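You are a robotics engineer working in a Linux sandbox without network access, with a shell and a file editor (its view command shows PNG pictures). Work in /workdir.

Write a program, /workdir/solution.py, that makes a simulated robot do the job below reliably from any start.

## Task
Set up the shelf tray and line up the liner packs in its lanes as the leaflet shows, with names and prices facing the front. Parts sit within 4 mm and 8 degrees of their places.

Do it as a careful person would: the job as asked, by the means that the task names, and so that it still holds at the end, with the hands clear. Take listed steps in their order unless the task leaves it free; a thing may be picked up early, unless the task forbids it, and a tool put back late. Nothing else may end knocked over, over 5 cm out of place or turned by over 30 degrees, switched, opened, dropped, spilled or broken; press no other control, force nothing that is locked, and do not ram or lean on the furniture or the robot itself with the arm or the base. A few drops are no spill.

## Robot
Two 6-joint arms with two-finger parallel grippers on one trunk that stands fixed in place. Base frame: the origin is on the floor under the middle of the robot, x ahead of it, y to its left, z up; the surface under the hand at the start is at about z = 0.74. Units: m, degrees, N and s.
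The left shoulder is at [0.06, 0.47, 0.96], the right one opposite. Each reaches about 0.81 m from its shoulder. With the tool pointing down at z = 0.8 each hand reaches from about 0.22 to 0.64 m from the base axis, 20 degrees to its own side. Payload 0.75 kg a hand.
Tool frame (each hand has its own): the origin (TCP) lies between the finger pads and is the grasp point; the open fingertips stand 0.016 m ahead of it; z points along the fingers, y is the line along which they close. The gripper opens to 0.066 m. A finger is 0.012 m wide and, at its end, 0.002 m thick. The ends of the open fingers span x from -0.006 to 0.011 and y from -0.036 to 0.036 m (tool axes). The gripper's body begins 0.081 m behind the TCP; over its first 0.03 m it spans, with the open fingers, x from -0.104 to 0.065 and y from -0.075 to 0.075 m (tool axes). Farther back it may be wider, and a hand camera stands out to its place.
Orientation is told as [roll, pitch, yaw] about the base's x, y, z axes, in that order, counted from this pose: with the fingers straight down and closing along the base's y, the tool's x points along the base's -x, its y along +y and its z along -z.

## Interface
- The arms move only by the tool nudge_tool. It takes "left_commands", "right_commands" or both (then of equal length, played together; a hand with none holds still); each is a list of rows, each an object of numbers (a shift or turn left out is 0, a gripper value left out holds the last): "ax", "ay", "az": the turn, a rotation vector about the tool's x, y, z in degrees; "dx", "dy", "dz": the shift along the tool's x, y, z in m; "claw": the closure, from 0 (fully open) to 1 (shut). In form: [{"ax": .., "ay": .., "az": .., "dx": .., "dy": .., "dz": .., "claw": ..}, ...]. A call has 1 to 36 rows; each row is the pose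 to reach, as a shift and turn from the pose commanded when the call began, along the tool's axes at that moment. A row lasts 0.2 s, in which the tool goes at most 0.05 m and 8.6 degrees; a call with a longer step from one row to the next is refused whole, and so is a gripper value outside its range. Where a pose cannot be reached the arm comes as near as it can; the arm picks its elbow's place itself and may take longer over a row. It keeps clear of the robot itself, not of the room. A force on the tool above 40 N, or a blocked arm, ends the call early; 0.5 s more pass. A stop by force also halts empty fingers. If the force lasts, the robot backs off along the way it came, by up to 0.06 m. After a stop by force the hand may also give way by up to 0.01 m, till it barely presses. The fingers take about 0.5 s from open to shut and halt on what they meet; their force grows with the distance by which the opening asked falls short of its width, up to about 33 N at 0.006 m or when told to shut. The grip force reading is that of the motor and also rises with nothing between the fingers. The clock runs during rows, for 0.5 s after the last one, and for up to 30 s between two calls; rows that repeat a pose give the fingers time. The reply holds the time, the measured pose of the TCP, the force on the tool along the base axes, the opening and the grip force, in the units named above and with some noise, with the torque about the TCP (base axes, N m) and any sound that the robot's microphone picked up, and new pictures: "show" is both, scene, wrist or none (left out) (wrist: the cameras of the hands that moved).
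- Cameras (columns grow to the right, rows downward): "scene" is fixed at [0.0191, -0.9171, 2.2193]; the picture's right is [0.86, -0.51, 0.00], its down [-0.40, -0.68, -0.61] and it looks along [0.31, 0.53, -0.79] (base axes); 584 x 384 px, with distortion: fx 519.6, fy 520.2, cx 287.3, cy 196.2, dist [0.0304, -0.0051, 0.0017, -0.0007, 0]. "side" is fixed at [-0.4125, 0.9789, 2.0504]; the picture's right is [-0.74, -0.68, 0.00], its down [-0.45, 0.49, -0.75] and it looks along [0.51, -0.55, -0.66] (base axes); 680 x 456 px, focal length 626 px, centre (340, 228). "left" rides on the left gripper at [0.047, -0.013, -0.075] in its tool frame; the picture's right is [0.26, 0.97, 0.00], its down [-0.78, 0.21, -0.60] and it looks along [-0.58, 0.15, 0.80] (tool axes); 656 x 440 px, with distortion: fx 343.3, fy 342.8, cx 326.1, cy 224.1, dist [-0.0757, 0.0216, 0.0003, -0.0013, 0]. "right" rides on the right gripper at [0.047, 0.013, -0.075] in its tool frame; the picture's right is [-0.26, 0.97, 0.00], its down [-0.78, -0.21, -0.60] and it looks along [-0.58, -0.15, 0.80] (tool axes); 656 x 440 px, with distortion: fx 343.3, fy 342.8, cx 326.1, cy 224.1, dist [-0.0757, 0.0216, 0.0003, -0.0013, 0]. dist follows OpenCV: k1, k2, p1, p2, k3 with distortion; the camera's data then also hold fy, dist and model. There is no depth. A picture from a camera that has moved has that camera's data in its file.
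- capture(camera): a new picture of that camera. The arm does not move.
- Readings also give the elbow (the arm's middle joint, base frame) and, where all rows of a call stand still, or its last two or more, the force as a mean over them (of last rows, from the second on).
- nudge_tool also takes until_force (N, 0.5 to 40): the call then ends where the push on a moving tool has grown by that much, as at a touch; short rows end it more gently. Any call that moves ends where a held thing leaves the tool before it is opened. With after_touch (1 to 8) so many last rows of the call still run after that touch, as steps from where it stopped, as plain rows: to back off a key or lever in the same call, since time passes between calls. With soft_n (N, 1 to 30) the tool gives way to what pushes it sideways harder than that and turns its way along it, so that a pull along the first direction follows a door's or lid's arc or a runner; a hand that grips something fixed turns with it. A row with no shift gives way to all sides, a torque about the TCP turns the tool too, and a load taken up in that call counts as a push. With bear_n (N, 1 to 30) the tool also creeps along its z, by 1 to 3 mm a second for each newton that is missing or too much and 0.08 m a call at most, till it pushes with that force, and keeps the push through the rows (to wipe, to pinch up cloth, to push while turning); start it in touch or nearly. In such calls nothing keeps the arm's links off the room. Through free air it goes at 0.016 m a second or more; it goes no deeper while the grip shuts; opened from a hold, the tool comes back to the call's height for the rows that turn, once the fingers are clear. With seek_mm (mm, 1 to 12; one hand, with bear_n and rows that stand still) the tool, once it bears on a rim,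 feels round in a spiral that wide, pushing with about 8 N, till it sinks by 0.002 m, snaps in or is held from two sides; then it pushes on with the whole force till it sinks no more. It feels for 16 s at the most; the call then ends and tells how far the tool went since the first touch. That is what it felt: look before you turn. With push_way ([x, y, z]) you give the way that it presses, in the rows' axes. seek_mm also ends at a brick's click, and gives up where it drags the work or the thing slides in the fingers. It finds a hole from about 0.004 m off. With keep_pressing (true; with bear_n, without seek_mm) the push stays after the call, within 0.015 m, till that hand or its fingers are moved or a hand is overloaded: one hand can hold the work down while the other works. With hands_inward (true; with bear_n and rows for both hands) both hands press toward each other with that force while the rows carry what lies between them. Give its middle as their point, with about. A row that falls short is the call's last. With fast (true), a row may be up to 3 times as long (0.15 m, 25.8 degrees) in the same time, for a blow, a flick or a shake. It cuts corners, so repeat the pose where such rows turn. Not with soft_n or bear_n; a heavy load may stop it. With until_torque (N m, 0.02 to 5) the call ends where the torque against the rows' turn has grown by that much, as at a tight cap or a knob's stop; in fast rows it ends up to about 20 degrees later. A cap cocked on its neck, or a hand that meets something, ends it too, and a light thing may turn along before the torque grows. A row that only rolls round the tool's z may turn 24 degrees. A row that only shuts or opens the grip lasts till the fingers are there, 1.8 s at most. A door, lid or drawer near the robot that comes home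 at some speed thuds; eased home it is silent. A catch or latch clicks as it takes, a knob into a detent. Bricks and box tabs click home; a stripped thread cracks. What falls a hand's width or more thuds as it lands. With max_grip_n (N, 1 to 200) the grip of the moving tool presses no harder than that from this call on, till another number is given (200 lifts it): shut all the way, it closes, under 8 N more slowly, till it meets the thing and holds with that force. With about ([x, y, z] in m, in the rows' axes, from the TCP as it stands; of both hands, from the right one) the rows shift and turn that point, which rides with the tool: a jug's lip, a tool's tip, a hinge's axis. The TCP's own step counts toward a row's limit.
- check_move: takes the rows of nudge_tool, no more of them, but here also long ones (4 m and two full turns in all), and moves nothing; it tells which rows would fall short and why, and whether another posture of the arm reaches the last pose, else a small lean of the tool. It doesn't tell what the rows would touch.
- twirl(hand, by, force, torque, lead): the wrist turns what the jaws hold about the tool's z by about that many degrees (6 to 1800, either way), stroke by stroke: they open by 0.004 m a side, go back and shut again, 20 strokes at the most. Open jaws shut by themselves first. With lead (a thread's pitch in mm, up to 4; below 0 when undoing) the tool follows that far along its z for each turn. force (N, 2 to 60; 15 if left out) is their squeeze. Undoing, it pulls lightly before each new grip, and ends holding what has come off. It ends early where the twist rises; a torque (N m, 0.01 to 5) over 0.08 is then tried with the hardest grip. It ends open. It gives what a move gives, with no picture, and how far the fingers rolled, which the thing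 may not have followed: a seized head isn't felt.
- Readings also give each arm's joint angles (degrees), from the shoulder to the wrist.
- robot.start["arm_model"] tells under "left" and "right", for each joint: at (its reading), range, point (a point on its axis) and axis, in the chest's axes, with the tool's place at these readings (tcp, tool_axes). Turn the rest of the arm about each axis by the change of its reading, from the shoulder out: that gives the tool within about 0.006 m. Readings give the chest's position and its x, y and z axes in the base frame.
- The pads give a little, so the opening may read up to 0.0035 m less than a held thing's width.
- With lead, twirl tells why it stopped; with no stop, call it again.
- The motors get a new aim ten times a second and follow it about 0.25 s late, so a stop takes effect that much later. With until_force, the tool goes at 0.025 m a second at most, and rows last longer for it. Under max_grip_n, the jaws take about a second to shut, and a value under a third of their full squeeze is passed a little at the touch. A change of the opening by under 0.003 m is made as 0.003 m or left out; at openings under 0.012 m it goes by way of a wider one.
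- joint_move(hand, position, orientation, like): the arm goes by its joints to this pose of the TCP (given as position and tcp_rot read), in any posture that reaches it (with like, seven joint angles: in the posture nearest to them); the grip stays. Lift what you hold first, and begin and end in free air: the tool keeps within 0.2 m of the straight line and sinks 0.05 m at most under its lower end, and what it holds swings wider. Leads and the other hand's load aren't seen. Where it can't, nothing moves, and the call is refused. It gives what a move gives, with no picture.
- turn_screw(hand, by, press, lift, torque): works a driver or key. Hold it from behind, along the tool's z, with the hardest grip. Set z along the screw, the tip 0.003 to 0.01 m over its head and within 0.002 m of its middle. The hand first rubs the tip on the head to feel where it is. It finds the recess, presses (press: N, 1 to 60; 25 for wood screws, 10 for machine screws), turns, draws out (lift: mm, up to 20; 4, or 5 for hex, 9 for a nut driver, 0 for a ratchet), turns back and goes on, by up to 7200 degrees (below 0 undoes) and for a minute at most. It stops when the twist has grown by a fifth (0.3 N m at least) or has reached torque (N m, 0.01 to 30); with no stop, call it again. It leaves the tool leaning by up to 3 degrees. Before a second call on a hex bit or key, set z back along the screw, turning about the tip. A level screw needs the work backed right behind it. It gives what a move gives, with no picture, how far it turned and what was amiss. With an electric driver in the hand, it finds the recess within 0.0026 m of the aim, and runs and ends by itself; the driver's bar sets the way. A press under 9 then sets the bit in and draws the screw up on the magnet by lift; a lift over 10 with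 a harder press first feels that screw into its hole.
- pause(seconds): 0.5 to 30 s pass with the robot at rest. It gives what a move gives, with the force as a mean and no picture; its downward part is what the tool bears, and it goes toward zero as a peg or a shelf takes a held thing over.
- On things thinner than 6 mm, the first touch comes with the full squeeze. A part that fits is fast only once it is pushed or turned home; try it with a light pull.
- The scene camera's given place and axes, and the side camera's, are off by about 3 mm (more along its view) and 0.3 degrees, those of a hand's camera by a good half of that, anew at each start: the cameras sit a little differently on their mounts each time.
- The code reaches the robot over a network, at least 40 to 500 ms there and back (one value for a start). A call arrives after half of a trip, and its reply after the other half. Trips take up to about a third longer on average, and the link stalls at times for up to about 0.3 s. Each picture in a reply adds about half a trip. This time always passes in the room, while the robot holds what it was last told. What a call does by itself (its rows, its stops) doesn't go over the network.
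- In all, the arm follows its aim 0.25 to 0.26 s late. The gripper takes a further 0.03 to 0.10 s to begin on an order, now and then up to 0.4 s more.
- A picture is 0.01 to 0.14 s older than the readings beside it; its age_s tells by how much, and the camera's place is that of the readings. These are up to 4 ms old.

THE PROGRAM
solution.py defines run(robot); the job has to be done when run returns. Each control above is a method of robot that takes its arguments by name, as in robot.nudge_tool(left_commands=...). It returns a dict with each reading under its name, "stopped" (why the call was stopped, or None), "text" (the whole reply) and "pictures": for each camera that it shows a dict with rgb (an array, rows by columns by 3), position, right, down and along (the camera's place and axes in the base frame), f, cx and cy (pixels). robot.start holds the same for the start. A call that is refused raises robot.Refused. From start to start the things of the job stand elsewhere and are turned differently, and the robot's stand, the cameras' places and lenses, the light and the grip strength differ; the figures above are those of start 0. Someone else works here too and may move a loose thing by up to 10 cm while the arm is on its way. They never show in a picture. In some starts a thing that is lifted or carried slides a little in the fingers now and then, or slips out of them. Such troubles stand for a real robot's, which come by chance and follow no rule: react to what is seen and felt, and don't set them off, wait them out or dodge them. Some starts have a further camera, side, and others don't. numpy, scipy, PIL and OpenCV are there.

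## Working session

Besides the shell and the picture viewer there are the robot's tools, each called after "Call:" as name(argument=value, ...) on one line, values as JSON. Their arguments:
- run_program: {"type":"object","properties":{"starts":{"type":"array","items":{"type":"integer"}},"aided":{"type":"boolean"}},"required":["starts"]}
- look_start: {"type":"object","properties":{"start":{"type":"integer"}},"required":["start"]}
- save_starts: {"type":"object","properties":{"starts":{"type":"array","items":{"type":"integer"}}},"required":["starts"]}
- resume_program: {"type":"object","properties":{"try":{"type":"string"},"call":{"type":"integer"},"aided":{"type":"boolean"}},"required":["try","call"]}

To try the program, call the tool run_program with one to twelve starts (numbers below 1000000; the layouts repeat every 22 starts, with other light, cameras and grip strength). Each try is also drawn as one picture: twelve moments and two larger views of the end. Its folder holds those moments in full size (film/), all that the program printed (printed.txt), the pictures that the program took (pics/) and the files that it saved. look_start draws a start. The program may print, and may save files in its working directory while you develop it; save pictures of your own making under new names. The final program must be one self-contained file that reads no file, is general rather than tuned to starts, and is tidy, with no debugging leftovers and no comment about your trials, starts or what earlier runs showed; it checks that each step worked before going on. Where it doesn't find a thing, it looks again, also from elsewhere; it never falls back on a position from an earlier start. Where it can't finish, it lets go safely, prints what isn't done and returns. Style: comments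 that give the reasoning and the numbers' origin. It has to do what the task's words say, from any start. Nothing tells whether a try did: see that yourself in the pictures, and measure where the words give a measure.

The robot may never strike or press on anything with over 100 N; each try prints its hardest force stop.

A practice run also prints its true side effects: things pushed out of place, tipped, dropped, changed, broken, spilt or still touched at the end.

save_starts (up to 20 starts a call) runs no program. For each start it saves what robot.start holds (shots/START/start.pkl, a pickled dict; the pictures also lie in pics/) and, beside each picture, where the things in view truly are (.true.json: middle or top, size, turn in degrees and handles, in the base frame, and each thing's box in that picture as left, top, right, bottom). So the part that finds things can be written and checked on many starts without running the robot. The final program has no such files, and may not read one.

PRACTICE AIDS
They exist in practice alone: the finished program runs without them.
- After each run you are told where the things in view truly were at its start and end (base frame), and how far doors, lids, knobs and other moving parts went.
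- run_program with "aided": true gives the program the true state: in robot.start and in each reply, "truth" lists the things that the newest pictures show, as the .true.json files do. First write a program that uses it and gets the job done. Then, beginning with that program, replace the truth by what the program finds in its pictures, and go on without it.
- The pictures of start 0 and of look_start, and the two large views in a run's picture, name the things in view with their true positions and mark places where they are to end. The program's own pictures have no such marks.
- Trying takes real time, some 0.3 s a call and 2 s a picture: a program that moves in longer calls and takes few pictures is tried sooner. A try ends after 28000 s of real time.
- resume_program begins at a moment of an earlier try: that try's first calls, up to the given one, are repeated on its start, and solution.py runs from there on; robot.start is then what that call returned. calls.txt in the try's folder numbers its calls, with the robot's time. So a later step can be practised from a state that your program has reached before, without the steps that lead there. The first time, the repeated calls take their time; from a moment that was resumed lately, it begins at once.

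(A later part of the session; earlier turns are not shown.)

```bash
cd /workdir && cat dev/harness.py; ls dev; cat runs/063_start189/calls.txt | sed -n 60,190p | tr '\n' ';'
```

```text
# ================================================================ dev harness
import pickle, time, os, glob, traceback
np.set_printoptions(precision=1, suppress=True, linewidth=200)
def mmdeg(x): return np.r_[np.asarray(x)[:3]/MM,np.asarray(x)[3:]/DEG]
class EndOfLog(BaseException): pass
class Logged:
    """Wraps the robot: replays the first calls from a log, records the rest."""
    def __init__(s, robot, replay=None, n=0):
        s.robot=robot; s.log=[]; s.old=[]; s.Refused=robot.Refused if robot else type('Refused',(Exception,),{})
        if replay:
            d=pickle.load(open(f'/workdir/runs/{replay}/log.pkl','rb')); s.start=s.thaw(d[0][2]); s.old=d[1:n+1]; s.log=[d[0]]
        else:
            s.start=robot.start; s.log=[('start',{},s.freeze(robot.start))]
        s.last=s.start
    def freeze(s,r):
        return dict(r,text=r.get('text','')[-700:] if r.get('stopped') or 'sound' in r.get('text','') else '',pictures={k:dict(p,rgb=cv2.imencode('.png',np.asarray(p['rgb']))[1]) for k,p in r.get('pictures',{}).items()})
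    def thaw(s,r): return dict(r,pictures={k:dict(p,rgb=cv2.imdecode(p['rgb'],1)) for k,p in r['pictures'].items()})
    def __getattr__(s,name):
        def call(**kw):
            k=len(s.log)-1
            if k<len(s.old):
                n0,kw0,r=s.old[k]
                if n0!=name or set(kw0)!=set(kw) or any(len(kw0[a])!=len(kw[a]) for a in kw if a.endswith('commands')): print('REPLAY DIVERGES at',k+1,n0,name); raise EndOfLog
                s.log.append(s.old[k]); r=s.thaw(r); s.last=dict(s.last,**r); return r
            if s.robot is None: raise EndOfLog
            r=getattr(s.robot,name)(**kw); r=dazzle(r); s.log.append((name,kw,s.freeze(r))); s.last=dict(s.last,**r)
            if r.get('stopped'): say('!! stopped:',r['stopped'][:110])
            for line in r['text'].split('\n'):
                if 'sound' in line or 'short' in line or 'reach' in line: say('!!',line[:150])
            return r
        return call
def dazzle(r):
    for cam,target in DEV.get('dazzle',{}).items():
        if cam in r.get('pictures',{}):
            im=np.asarray(r['pictures'][cam]['rgb'],float); r['pictures'][cam]['rgb']=np.clip(im*target,0,255).astype('uint8')
    return r
DEV=dict(robot=None,quiet=0,draw=None)
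def main(r): real_run(r)
real_run=globals().get('run')
def ncall(): return len(DEV['robot'].log)-1
def say(*a):
    if ncall()>=DEV['quiet']:
        if DEV.get('file'):
            with open('say.txt','a') as f: print(f'[{ncall()}]',*a,file=f)
        if not DEV.get('file') or str(a[0]).startswith(('FORGET','FREE HANDS after S','!!')): print(f'[{ncall()}]',*a,flush=True)
def brief(a):
    if isinstance(a,Arm): return a.name[0].upper()
    if isinstance(a,(Part,Place)): return a.kind+str(np.r_[a.world()[:3,3]/MM,yaw_of(a.world())].round().astype(int).tolist()).replace(' ','')
    return None
def spy(cls,name,after=None,before=None):
    f=getattr(cls,name)
    def g(self,*a,**k):
        if before: before(self,*a,**k)
        r=f(self,*a,**k)
        if after: after(r,self,*a,**k)
        return r
    setattr(cls,name,g)
def truth_of(part):
    c=apply(part.world(),part.height/2*Z); T=[t for t in DEV['robot'].last.get('truth',[]) if part.kind.split()[-1] in t['name']]
    if not T: return ''
    t=min(T,key=lambda t:np.linalg.norm(t['centre']-c)); return f"true-est {(t['centre']-c)/MM} yaw {t['yaw']} tilt {t['tilt']}"
def fit_done(r,self,view,things,scene,frame,prior,least=.6):
    what=things[0].kind if isinstance(things[0],Part) else 'tray' if len(things)==1 else 'fingers'
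    say(f'    fit {what} {"ok" if self.good else "BAD"} {self.share:.2f} n={self.count} moved',mmdeg(self.moved),'sd',mmdeg(np.sqrt(np.diag(self.covariance)))) if DEV.get('fits') or (not self.good and DEV.get('bad')) else None
    if DEV['draw'] and ncall()>=DEV['quiet']: DEV['draw'](view,self,what)
spy(Fit,'__init__',fit_done)
spy(Job,'locate_tray',lambda r,s: say('tray at',s.tray.T[:2,3]/MM,yaw_of(s.tray.T)))
spy(Job,'calibrate',lambda r,s,a: say('calibrated',a.name,a.errors[:6],a.errors[6:9]/MM,'mount',mmdeg(difference(camera_mount(a.side),a.mount))))
spy(Job,'survey',lambda r,s,*a,**k: say('survey ->',len(s.parts),'missing',s.missing()))
spy(Job,'drag_tray',lambda r,s,goal,*a,**k: say('tray off goal by',mmdeg(difference(goal,s.tray.T))))
spy(Job,'measure',lambda r,s,v,arm,p: say('   measure',arm.name[0],r,brief(p),'held' if p.parent in[a.tool for a in s.arms] else '',truth_of(p)) if DEV.get('more') or not r else None)
def grip_text(G): return f'tip {apply(G,TIP)/MM} tilt {np.degrees(np.arctan2(G[0,2],-G[2,2])):.0f} lean {np.degrees(np.arcsin(G[2,1])):.0f} cam {G[2,0]:.1f}'
spy(Job,'grasp',before=lambda s,arm,p,G: say('grasp',brief(arm),brief(p),grip_text(G)),after=lambda r,s,arm,p,G: say('  picked',r,'gap',round(arm.gap/MM,1)) if DEV.get('more') or not r else None)
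spy(Job,'put',before=lambda s,arm,p,g: say(' put at',(inv(s.tray.T)@g)[:3,3]/MM,grip_text(inv(p.T))))
spy(Job,'release',lambda r,s,arm,p,T: say('  released',brief(p),truth_of(p) if p in s.parts else 'LOST'))
def fill_done(r,s,pl):
    if ncall()>DEV.get('fill0',0): say('DONE',pl.kind,mmdeg(pl.offset(pl.part)),truth_rel(pl),'t',DEV['robot'].last['time'])
spy(Job,'fill',fill_done,lambda s,pl: DEV.update(fill0=ncall()))
spy(Arm,'line',lambda r,s,T,*a,**k: say('      line',s.name[0],'z %.0f'%((apply(T,TIP)[2]-MAT_TOP)/MM),'miss',s.miss(T,TIP)/MM,rotvec(s.tool.T[:3,:3]@T[:3,:3].T)/DEG,'F',DEV['robot'].last[s.name+'_force']) if DEV.get('lines') else None)
def dev_run(robot,main,replay=None,n=0,**opts):
    DEV.update(opts); DEV['robot']=r=Logged(robot,replay,n); DEV['quiet']=opts.get('quiet',n); t0=time.process_time()
    try: main(r)
    except EndOfLog: print('end of log')
    except Exception: traceback.print_exc(file=__import__('sys').stdout)
    finally:
        print('calls',ncall(),'time',r.last['time'],'cpu',round(time.process_time()-t0))
        if robot: pickle.dump(r.log,open('log.pkl','wb')); pickle.dump(DEV.get('meas',[]),open('meas.pkl','wb'))
def save_cal(job): pickle.dump([(a.errors,a.doubt,a.mount) for a in job.arms]+[job.home],open('cal.pkl','wb'))
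def save_fit(view,fit,what):
    im=(255*(np.clip(view.rgb[...,::-1],0,255)/255.)**0.7).astype('uint8').copy(); o=fit.outline
    T=fit.frame.T; fit.frame.T=fit.start@step(fit.moved)
    if len(o.thing):
        m=o.misfit() if hasattr(o,'edge') and len(o.edge)==len(o.thing) else None
        for i,p in enumerate(view.project(o.points())):
            c=(0,255,255) if m is None else ((0,255,0) if abs(m[i])<1.2 and o.clarity[i]>0.3 else (0,0,255))
            cv2.circle(im,tuple(np.round(p*16).astype(int)),14,c,-1,cv2.LINE_AA,4)
    fit.frame.T=T; cv2.putText(im,f'{what} {fit.share:.2f} {fit.count}',(5,40),0,.7,(0,255,255),2)
    DEV['nfit']=DEV.get('nfit',0)+1; os.makedirs('fits',exist_ok=True); cv2.imwrite(f'fits/{ncall():04d}_{DEV["nfit"]:03d}_{what.replace(" ","")}.jpg',im)
ARM_STATE='errors doubt mount bias drag claw command command_known q gap'.split()
def checkpoint(job):
    if any(a.held for a in job.arms): return
    d=dict(arms=[{k:getattr(a,k) for k in ARM_STATE} for a in job.arms],tray=job.tray.T,mat=job.mat.world(),home=job.home,
           parts=[(p.kind,p.world(),p.parent is job.tray,p.shape is SHAPES[p.kind,True]) for p in job.parts],
           places=[job.parts.index(p.part) if p.part else None for p in job.places])
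    os.makedirs('states',exist_ok=True); pickle.dump(d,open(f'states/{ncall()}.pkl','wb'))
def restore(r,run,n):
    """The job as it stood after call n of a try."""
    job=Job(r); d=pickle.load(open(f'/workdir/runs/{run}/states/{n}.pkl','rb'))
    r.log=pickle.load(open(f'/workdir/runs/{run}/log.pkl','rb'))[:n+1]
    for a,s in zip(job.arms,d['arms']): a.__dict__.update(s); a.tool.T=a.pose_at(a.q)
    job.tray.T,job.home=d['tray'],d['home']; job.mat.put(d['mat']); job.searched=True
    for kind,T,inside,standing in d['parts']:
        p=Part(kind,T,standing); p.put(T,job.tray if inside else None); job.parts.append(p)
    for p,k in zip(job.places,d['places']): p.part=None if k is None else job.parts[k]
    return job
spy(Job,'prepare',lambda r,s: save_cal(s))
def inspected(r,s,places):
    for pl in places:
        if pl.part: say('INSPECT',pl.kind,pl.filled(),mmdeg(pl.offset(pl.part)),truth_rel(pl))
spy(Job,'inspect',inspected)
spy(Job,'free_hands',before=lambda s: say('FREE HANDS after '+repr(__import__('sys').exc_info()[1])))
spy(Job,'forget',before=lambda s,p: say('FORGET',brief(p),'held' if p in[a.held for a in s.arms] else ''))
def truth_rel(pl):
    # the true offset of the nearest thing of that kind from the place, in the tray's frame, from the newest pictures
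    seen={};tray=None
    for n,kw,r in DEV['robot'].log[::-1]:
        if not r.get('pictures') or not r.get('truth'): continue
        tray=tray or next((t for t in r['truth'] if 'tray' in t['name']),None)
        if not tray: continue
        T=flat(*tray['centre'][:2],MAT_TOP,tray['yaw']+90)@pl.T; c=apply(T,KINDS[pl.kind][2]*MM/2*Z)
        for t in r['truth']:
            if pl.kind.split()[-1] in t['name'] and np.linalg.norm(t['centre']-c)<.02: return f"TRUE {(T[:3,:3].T@(t['centre']-c))/MM} yaw {t['yaw']} tilt {t['tilt']}"
    return ''
for _n in ('fill','pull_tray','push_tray','prepare','inspect'): spy(Job,_n,lambda r,s,*a: checkpoint(s))
def snapshot(job):
    tag=lambda p: 'tray' if p.parent is job.tray else None if p.parent is None else [a.tool for a in job.arms].index(p.parent)
    return dict(arms=[{k:getattr(a,k) for k in ('errors','mount','q','gap')} for a in job.arms],tray=job.tray.T,mat=job.mat.world(),home=job.home,
                parts=[(p.kind,p.T,tag(p),p.shape is SHAPES[p.kind,True]) for p in job.parts],places=[job.parts.index(p.part) if p.part in job.parts else None for p in job.places])
def m0(s,v,arm,p=None): DEV.setdefault('meas',[]).append(dict(call=ncall(),arm=s.arms.index(arm),part=s.parts.index(p) if p in s.parts else None,before=snapshot(s),by=__import__('sys')._getframe(2).f_code.co_name))
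def m1(r,s,v,arm,p=None): DEV['meas'][-1].update(ok=bool(r),tray=s.tray.T,T=p.world() if p else None)
spy(Job,'measure',m1,m0); spy(Job,'see_tray',m1,m0)

spy(Job,'push',before=lambda s,pl,arm,G: say('push',arm.name,mmdeg(pl.offset(pl.part)),grip_text(G)))
for _n in ('slide','coax'): spy(Job,_n,before=lambda s,p,g,arm,G,_n=_n: say(_n,arm.name,grip_text(G),[mmdeg(pl.offset(p)) for pl in s.places if pl.part is p]))
def go_on(run,n):
    def main(r):
        job=restore(r,run,n)
        try:
            if not any(p.part for p in job.places): job.insist(job.pull_tray)
            if not job.places[12].part: job.complete(job.places[:-3]); job.insist(job.push_tray)
            job.complete(job.places)
        except Stuck as e: print('STUCK',e)
        job.free_hands()
        for a in job.arms: job.park(a)
        print([p.kind for p in job.places if not p.filled()])
    return main

def go_plates(run,n):
    def main(r):
        job=restore(r,run,n)
        if not any(p.part for p in job.places): job.insist(job.pull_tray)
        for pl in job.places[:3]: job.insist(job.fill,pl)
    return main
def graft(run,n,lost):
    """Goes on in another try of the same start with the calibration and places of this one."""
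    def main(r):
        job=restore(r,run,n)
        for a in job.arms: a.read(r.robot.start); a.command,a.command_known,a.claw=a.q,False,0.01
        job.forget(min(job.parts,key=lambda p:np.linalg.norm(p.world()[:2,3]-lost)))
        try:
            for pl in job.places[:8]: job.insist(job.fill,pl)
        except Stuck as e: print('STUCK',e)
        job.free_hands()
    return main
spy(Job,'coax',before=lambda s,p,g,arm,G: say('  coax',brief(p),p.rest(),'by',(g-p.world())[:2,3]/MM,truth_of(p)),after=lambda r,s,p,g,arm,G: say('  coaxed',brief(p),p in s.parts,truth_of(p)))
arm0.py
ba.pkl
ba.py
base.py
cal.pkl
cal009.pkl
e1.py
e2.py
ed.py
ef.py
fake.py
geo.py
grab.py
harness.py
kin.py
mounts.pkl
moves.py
off.py
peek.pkl
peek.txt
pics.py
plan1.py
plan2.py
plan3.py
t1.py
t10.py
t100.py
t101.py
t102.py
t103.py
t104.py
t105.py
t106.pkl
t106.py
t107.py
t108.py
t109.py
t11.py
t110.py
t111.py
t112.py
t113.py
t114.py
t115.py
t116.py
t117.py
t118.py
t119.py
t12.py
t120.py
t13.py
t130.py
t131.py
t132.py
t133.py
t134.py
t135.py
t136.py
t137.py
t138.py
t139.py
t14.py
t140.py
t141.py
t142.py
t143.py
t144.py
t145.py
t146.py
t147.py
t148.py
t15.py
t16.py
t17.py
t18.pkl
t18.py
t19.py
t2.py
t20.py
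t21.py
t22.py
t23.py
t24.py
t25.py
t26.py
t27.py
t28.py
t29.py
t3.py
t30.py
t31.py
t32.py
t33.py
t34.py
t35.py
t36.py
t37.py
t38.py
t4.py
t40.py
t41.py
t42.py
t43.py
t44.py
t45.py
t46.py
t47.py
t48.py
t49.py
t5.py
t50.py
t51.py
t52.py
t53.py
t54.py
t55.py
t6.py
t60.py
t61.py
t62.py
t63.py
t64.py
t65.py
t66.py
t67.py
t68.py
t69.py
t7.py
t70.py
t71.py
t72.py
t73.py
t74.py
t75.py
t76.py
t77.py
t78.py
t79.py
t8.py
t80.py
t81.py
t82.py
t83.py
t84.py
t85.py
t86.py
t87.py
t9.py
t90.py
t91.py
t92.py
t93.py
t94.py
t95.py
t96.py
t97.py
t98.py
t99.py
tl.py
traym.py
variants.py
vz.py
x1.py
x_body.txt
60 174.6 s capture;61 180.8 s nudge_tool;62 180.9 s capture;63 189.0 s nudge_tool;64 189.1 s capture;65 197.8 s nudge_tool;66 198.8 s nudge_tool;67 198.9 s capture;68 203.3 s nudge_tool;69 204.7 s nudge_tool;70 209.8 s nudge_tool;71 214.3 s nudge_tool;72 214.4 s capture;73 217.2 s nudge_tool;74 219.2 s nudge_tool;75 220.8 s nudge_tool;76 223.0 s nudge_tool;77 225.4 s nudge_tool;78 227.7 s nudge_tool;79 229.9 s nudge_tool;80 232.1 s nudge_tool;81 232.2 s capture;82 233.3 s nudge_tool;83 234.5 s nudge_tool;84 237.1 s nudge_tool;85 237.2 s capture;86 242.8 s nudge_tool;87 245.9 s nudge_tool;88 246.1 s capture;89 249.7 s nudge_tool;90 250.8 s nudge_tool;91 253.1 s nudge_tool;92 255.5 s nudge_tool;93 257.1 s nudge_tool;94 259.3 s nudge_tool;95 261.7 s nudge_tool;96 266.8 s nudge_tool;97 269.0 s nudge_tool;98 270.2 s nudge_tool;99 276.6 s nudge_tool;100 276.7 s capture;101 279.0 s nudge_tool;102 280.6 s nudge_tool;103 283.2 s nudge_tool;104 283.3 s capture;105 284.7 s nudge_tool;106 287.1 s nudge_tool;107 289.6 s nudge_tool;108 289.7 s capture;109 293.2 s nudge_tool;110 293.3 s capture;111 297.8 s nudge_tool;112 297.9 s capture;113 302.0 s nudge_tool;114 302.1 s capture;115 308.4 s nudge_tool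;116 314.4 s nudge_tool;117 314.4 s capture;118 320.4 s nudge_tool;119 321.6 s nudge_tool;120 323.8 s nudge_tool;121 326.2 s nudge_tool;122 327.8 s nudge_tool;123 330.0 s nudge_tool;124 332.3 s nudge_tool;125 333.7 s nudge_tool;126 334.5 s joint_move;127 339.8 s nudge_tool;128 339.9 s capture;129 342.2 s nudge_tool;130 342.3 s capture;131 345.5 s nudge_tool;132 345.6 s capture;133 347.1 s nudge_tool;134 350.6 s nudge_tool;135 350.6 s capture;136 354.8 s nudge_tool;137 354.9 s capture;138 359.1 s nudge_tool;139 359.2 s capture;140 361.8 s nudge_tool;141 361.9 s capture;142 365.6 s nudge_tool;143 365.7 s capture;144 368.8 s nudge_tool;145 368.9 s capture;146 371.9 s nudge_tool;147 372.0 s capture;148 380.0 s nudge_tool;149 382.2 s nudge_tool;150 382.3 s capture;151 385.6 s nudge_tool;152 385.7 s capture;153 393.9 s nudge_tool;154 395.3 s nudge_tool;155 395.4 s capture;156 399.0 s nudge_tool;157 399.1 s capture;158 405.1 s nudge_tool;159 405.2 s capture;160 408.6 s nudge_tool;161 408.7 s capture;162 412.9 s nudge_tool;163 412.9 s capture;164 419.1 s nudge_tool;165 419.2 s capture;166 422.8 s nudge_tool;167 422.9 s capture;168 427.1 s nudge_tool;169 427.2 s capture;170 433.2 s nudge_tool;171 433.3 s capture;172 439.2 s nudge_tool;173 439.4 s capture;174 447.3 s nudge_tool;175 447.4 s capture;176 451.6 s nudge_tool;177 451.7 s capture;178 457.1 s nudge_tool;179 457.2 s capture;180 463.0 s nudge_tool;181 463.1 s capture;182 470.2 s nudge_tool;183 470.3 s capture;184 475.1 s nudge_tool;185 475.2 s capture;186 480.2 s nudge_tool;187 480.3 s capture;188 483.8 s nudge_tool;189 483.9 s capture;190 488.3 s nudge_tool;
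```

```bash
cd /workdir && ls runs/063_start189/pics | grep png | sed -n 30,70p | tr '\n' ' '; cat mont.py; cat src/e_find.py
```

```text
074_right.png 078_left.png 080_right.png 083_left.png 086_right.png 093_right.png 103_right.png 107_right.png 111_right.png 125_left.png 129_left.png 133_left.png 136_left.png 138_left.png 140_left.png 144_left.png 156_left.png 158_left.png 160_left.png 164_right.png 166_left.png 168_left.png 170_right.png 172_left.png 174_right.png 177_left.png 180_left.png 182_right.png 186_left.png 188_right.png 190_right.png 192_left.png 194_left.png 197_right.png 199_left.png 201_right.png 203_left.png 205_right.png 208_right.png 210_left.png 212_left.png import sys,cv2,numpy as np
def mont(files,out,cols=3,scale=1.0,labels=None):
    ims=[cv2.imread(f) if isinstance(f,str) else f for f in files]
    ims=[cv2.resize(i,None,fx=scale,fy=scale,interpolation=cv2.INTER_CUBIC if scale>1 else cv2.INTER_AREA) for i in ims]
    H=max(i.shape[0] for i in ims);W=max(i.shape[1] for i in ims)
    rows=(len(ims)+cols-1)//cols
    o=np.zeros((rows*H,cols*W,3),np.uint8)
    for k,i in enumerate(ims):
        r,c=divmod(k,cols);o[r*H:r*H+i.shape[0],c*W:c*W+i.shape[1]]=i
        l=labels[k] if labels else (files[k][-28:] if isinstance(files[k],str) else str(k))
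        cv2.putText(o,str(l),(c*W+3,r*H+14),0,0.45,(0,255,255),1)
    cv2.imwrite(out,o)
if __name__=='__main__':
    mont(sys.argv[4:],sys.argv[1],int(sys.argv[2]),float(sys.argv[3]))


# ---------------------------------------------------------------- finding things without a guess

def ground(centre, half, pitch, z):
    """A level grid of points; columns run along x and rows along y."""
    x, y = np.meshgrid(*(c + np.arange(-h, h, pitch) for c, h in zip(centre, half)))
    return np.dstack([x, y, np.full(x.shape, z)])


def sweep(image, template, grid, yaws, least, faint=0.25):
    """Places in a picture from above where a template matches, best first: (correlation, pose on the mat)."""
    (h, w), found = image.shape[:2], []
    size, image, middle = int(np.hypot(h, w)), image - np.median(image, (0, 1)), (np.array(template.shape[1::-1]) - 1) / 2
    # Some grain is added, so that patterns as faint as that share of the template's don't match.
    grain = np.random.default_rng(0).normal(0, faint * template.std((0, 1)), (size, size) + image.shape[2:])
    for yaw in yaws:
        M = cv2.getRotationMatrix2D((w / 2, h / 2), float(yaw), 1)
        M[:, 2] += (size - w) / 2, (size - h) / 2
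        turned = cv2.warpAffine(image, M, (size, size)) + grain
        match = cv2.matchTemplate(turned.astype(np.float32), template.astype(np.float32), cv2.TM_CCOEFF_NORMED)
        for v, u in zip(*np.nonzero((match > least) & (match == cv2.dilate(match, np.ones((9, 9)))))):
            column, row = cv2.invertAffineTransform(M) @ np.r_[(u, v) + middle, 1]
            x, y, _ = grid[0, 0] + column * (grid[0, 1] - grid[0, 0]) + row * (grid[1, 0] - grid[0, 0])
            found.append((match[v, u], flat(x, y, MAT_TOP, yaw)))
    return sorted(found, key=lambda f: -f[0])


def find_tray(view, tray, scene, tilt=0.01):
    """Looks for the empty tray and moves it there. It faces the robot, so 30 degrees either way will do.

    The camera may be tilted by about that many degrees more than is known.
    """
    pitch = 4 * MM
    model = ground((0, 0), (0.162, 0.118), pitch / 2, 0)
    colour = tray.shape.cast(5 * Z, model.reshape(-1, 3) - 5 * Z)[1].reshape(model.shape[:2])
    template = LOG_COLOURS[np.where(colour < 0, COLOUR_NAMES.index("mat"), colour), 2]
    template = cv2.resize(cv2.GaussianBlur(template, (0, 0), 1.5), None, fx=0.5, fy=0.5, interpolation=cv2.INTER_AREA)
    grid = ground((0.55, 0), (0.4, 0.6), pitch, MAT_TOP + FLOOR * MM)
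    image = np.log(sample(view.rgb[..., 2], view.project(grid)) + 10)
    for _, tray.T in sweep(image, template, grid, range(-30, 31, 3), 0.45)[:12]:
        if Fit(view, [tray], scene, tray, spread((6, 6, 0.1 + 3 * tilt), (tilt, tilt, 2))).good:
            # The tray is level, so any tilt is the camera's and is taken out about that.
            T = pose(turn(np.cross(tray.T[:3, 2], Z), 1 / DEG), view.eye()) @ shift(*-view.eye()) @ tray.T
            tray.T = flat(*T[:2, 3], MAT_TOP, yaw_of(T))
            return True
    return False


def align_tray(view, tray, mat, others):
    """Shifts the tray, by up to 12 mm, to where the white patches between its front rails match the picture.

    A full tray shows little else, and outlines alone can lock onto the light and dark stripes along the rails.
    """
    points = apply(tray.T, box(np.arange(-156, -119, 1.5), range(-100, 101, 3), (FLOOR,)))
    points = points[view.sees(points, others)]
    colours = cast([tray, mat], view.eye(), points - view.eye())[1]
    if min(np.sum(colours == COLOUR_NAMES.index(name)) for name in ("white", "rail")) < 50:     # hidden by the fence
        return
    expected = np.exp(LOG_COLOURS[colours])
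    shifts = box(np.arange(-12, 12.1, 0.5), range(-4, 5), (0,)) @ tray.T[:3, :3].T
    seen = sample(view.rgb, view.project(points + shifts[:, None]))
    seen = (seen - seen.mean(1, keepdims=True)).reshape(len(shifts), -1)
    match = unit(seen + 1e-9) @ unit((expected - expected.mean(0)).ravel())
    if match.max() > 0.68:      # the light top edges of fence and tickets pass for a patch by up to 0.65
        tray.T = shift(*shifts[match.argmax()]) @ tray.T


ON_MAT = spread((3, 3, 0.3), (0.1, 0.1, 4))


def find_packs(view, scene):
    """Packs whose top is seen steeply enough that it can't be taken for the front, which has the same print."""
    z = MAT_TOP + 60 * MM
    radius = min(view.eye()[2] - z, 0.25)
    grid = ground(view.eye(), (radius + 0.04,) * 2, 1.5 * MM, z)
    uv, candidates, packs = view.project(grid), [], []
    for kind in PRINTS:
        image = tint(kind, sample(view.rgb, uv)) * view.shows(uv)
        template = tint(kind, pack_print(kind, 1.3, 1.5)[1])
        for match, T in sweep(image, template, grid, np.arange(0, 360, 7.5), 0.6)[:30]:
            candidates.append((match, Part(kind, T @ shift(y=1 * MM))))     # the print's middle is 1 mm ahead
    for _, pack in sorted(candidates, key=lambda c: -c[0]):
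        top = apply(pack.T, box(range(-24, 25, 4), range(-22, 19, 4), (60,)))
        known = np.mean(cast(packs, view.eye(), top - view.eye())[1] >= 0) > 0.6
        # With its dark wave a rose top stays over 0.15 even where the film is overexposed; a plain one is under 0.
        rosy = tint("rose pack", sample(view.rgb, view.project(top)[None])).mean() > 0.1
        if (not known and rosy == (pack.kind == "rose pack") and np.linalg.norm((pack.T[:3, 3] - view.eye())[:2]) < radius
                and fit_print(view, pack, scene, ON_MAT, least_seen=0.9) > 0.72):
            packs.append(pack)
    return packs


def support(scene, point):
    """The height and the colour of the tray's floor, the mat or the table, whichever is under a point."""
    tray, mat = (np.abs(apply(inv(thing.world()), point)[:2]) for thing in scene[:2])
    if (tray < (0.146, 0.102)).all():
        return MAT_TOP + FLOOR * MM, "white"
    return (MAT_TOP, "mat") if (mat < (0.17, 0.43)).all() else (MAT_TOP - 8 * MM, "table")


def edges(rgb, pitch):
    """What changes within a few mm in a picture from above, capped: shade drops out, and highlights count little."""
    fine, coarse = (cv2.GaussianBlur(np.log(rgb + 10), (0, 0), blur * MM / pitch) for blur in (1.2, 4))
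    return np.clip(fine - coarse, -0.15, 0.15)


def match_pack(view, pack, scene, radius, least, rests=None):
    """Moves a pack that may have fallen over to where its upper face and the ground round that match a steep view.

    It is sought within a radius: in these rests at any yaw, else as it is. Returns whether a match was that good.
    """
    yaws, pitch = np.arange(0, 360, 6), 2 * MM
    if rests is None:
        rests, yaws, pitch = [pack.rest()], pack.yaw() + np.arange(-14, 15, 2), 1 * MM
    others = [thing for thing in scene if isinstance(thing, Part) and thing is not pack]
    found, (x, y) = [], np.meshgrid(np.arange(-41.75, 42, 0.5), np.arange(-35.75, 36, 0.5))
    z, behind = support(scene, pack.middle())
    for rest in rests:
        half = np.abs(RESTS[rest]) @ pack.size / 2
        inside = (np.abs(x) < min(half[0] / MM, 35)) & (np.abs(y) < half[1] / MM - 0.5)     # the ends taper
        template = edges(np.where(inside[..., None], pack_face(pack.kind, rest, x, y), COLOURS[behind]), 0.5 * MM)
        template = cv2.resize(template, None, fx=0.5 * MM / pitch, fy=0.5 * MM / pitch, interpolation=cv2.INTER_AREA)
        grid = ground(pack.middle(), (radius + 0.055,) * 2, pitch, z + 2 * half[2])
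        uv, rays = view.project(grid), grid.reshape(-1, 3) - view.eye()
        free = view.shows(uv) & (cast(others, view.eye(), rays)[1] < 0).reshape(uv.shape[:2])
        for match, T in sweep(edges(sample(view.rgb, uv), pitch) * free[..., None], template, grid, yaws, least, 0.8):
            if all(np.linalg.norm(T[:2, 3] - other.middle()[:2]) > 45 * MM for other in others if other.is_pack):
                # A bare end fits part of any face, so a face counts the more, the more there is on it.
                found.append((match * template.std() ** 0.5, pack.resting(shift(z=z - MAT_TOP) @ T, rest)))
                break
    if found:
        pack.put(max(found, key=lambda f: f[0])[1], pack.parent)
    return bool(found)


def shows_price(view, ticket):
    """Whether a ticket's -y face is in view and has a price on it: dark between blank margins of the right hue."""
    T = ticket.world()
    price, *margins = (sample(view.rgb, view.project(apply(T, box(x, (-1.5,), range(18, 25))))[None]).mean((0, 1))
                       for x in (range(-10, 11), range(-22, -18), range(19, 23)))
    # The digits take the middle down to about 0.6 of the darker margin; on the blank back it stays over 0.9.
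    return (unit(apply(inv(T), view.eye()))[1] < -0.15 and price.sum() < 0.8 * np.sum(margins, 1).min()
            and (tint("rose pack", np.mean(margins, 0)) > 0.3) == (ticket.kind == "rose ticket"))


def likeness(view, scene):
    """For each colour of the plates, a picture that is high where pixels differ from the mat in that direction."""
    logs = np.log(view.rgb + 10)
    on_mat = view.colours(scene, 8) == COLOUR_NAMES.index("mat")
    red, green, blue = np.moveaxis(logs - np.median(logs[4::8, 4::8][on_mat | (on_mat.sum() < 20)], 0), 2, 0)
    coloured = 1.5 * np.maximum(np.hypot(red - green, blue - green) - 0.12, 0)
    # Wood is yellower than the mat by 0.3 and redder by 0.2, which mustn't count. White is told by red, which on
    # the bluish mat is the last channel to be overexposed.
    return {"teal": np.maximum(green - red, 0), "yellow": np.maximum(green - blue, 0.3),
            "rose": np.maximum(red - green, 0.2), "black": np.maximum(-green - coloured, 0), "plain": red - coloured}


def face_is(view, plate, like):
    """Whether a plate's face has its colour all over. Seen edge on, a black one mirrors the mat and doesn't pass."""
    uv = view.project(apply(plate.world(), box(np.linspace(-0.45, 0.45, 10) * plate.length / MM, (0,),
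                                               np.array([0.5, 0.7, 0.9]) * plate.height / MM)))
    return np.mean((sample(like, uv[None])[0] > 0.35) | ~view.shows(uv)) > 0.8


def find_plates(view, scene, kinds):
    """Upright plates and tickets: a thin strip of ground above which all is in their colour, from foot to top."""
    plates, images = [], likeness(view, scene)
    grid = ground(view.eye(), (0.36, 0.36), 2 * MM, MAT_TOP)
    for kind in sorted(kinds, key=lambda kind: KINDS[kind][3] in ("black", "plain")):       # hues are surer than greys
        length, _, height, colour = KINDS[kind]
        image = cv2.dilate(images[colour].astype(np.float32), np.ones((3, 3)))
        heights = (height,) if colour == "plain" else (12, 0.7 * height, height)
        pixels = [view.project(grid + z * MM * Z) for z in heights]
        seen = np.all([view.shows(uv) for uv in pixels], 0)
        foot = np.min([sample(image, uv) for uv in pixels], 0)
        strips = cv2.morphologyEx(foot, cv2.MORPH_TOPHAT, np.ones((11, 11))) * seen
        for level in (0.45, 0.3, 0.15) + (0.08,) * (colour == "plain"):      # white fades in a bright picture
            count, pieces = cv2.connectedComponents((strips > level).astype(np.uint8))
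            for k in np.nonzero(np.bincount(pieces.ravel(), minlength=count)[1:] > 0.4 * length)[0] + 1:
                plate = fit_strip(view, kind, grid[pieces == k][:, :2], scene + plates)
                if plate and (shows_price(view, plate) if kind.endswith("ticket") else face_is(view, plate, images[colour])):
                    plates.append(plate)
    return plates


def fit_strip(view, kind, points, scene):
    """The plate that stands on a strip of ground, if its outline is there in the picture. Its -y faces the camera."""
    length = KINDS[kind][0]
    along = np.linalg.eigh(np.cov(points.T))[1][:, 1]
    offsets = (points - points.mean(0)) @ np.array([along, along[::-1] * (-1, 1)]).T
    seen, width = np.ptp(offsets, axis=0) / MM
    middle = points.mean(0) + along * (offsets[:, 0].min() + offsets[:, 0].max()) / 2
    along *= np.sign(along[::-1] * (-1, 1) @ (middle - view.eye()[:2]))
    plate = Part(kind, flat(*middle, MAT_TOP, np.arctan2(*along[::-1]) / DEG))
    known = scene[:1] + [thing for thing in scene if isinstance(thing, Part)]       # the tray comes first
    if not (0.65 * length < seen < length + 25 and width < 22) or clearance([plate], known) < 2 * MM:
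        return None
    prior = spread((3 + abs(length - seen) / 2, 2 + width / 4, 0.2), (1, 0.1, 400 / seen))
    fit = Fit(view, [plate], scene + [plate], plate, prior, least=0.75)
    return plate if fit.good and fit.covariance[0, 0] < (2 * MM) ** 2 and clearance([plate], known) > 2 * MM else None
```

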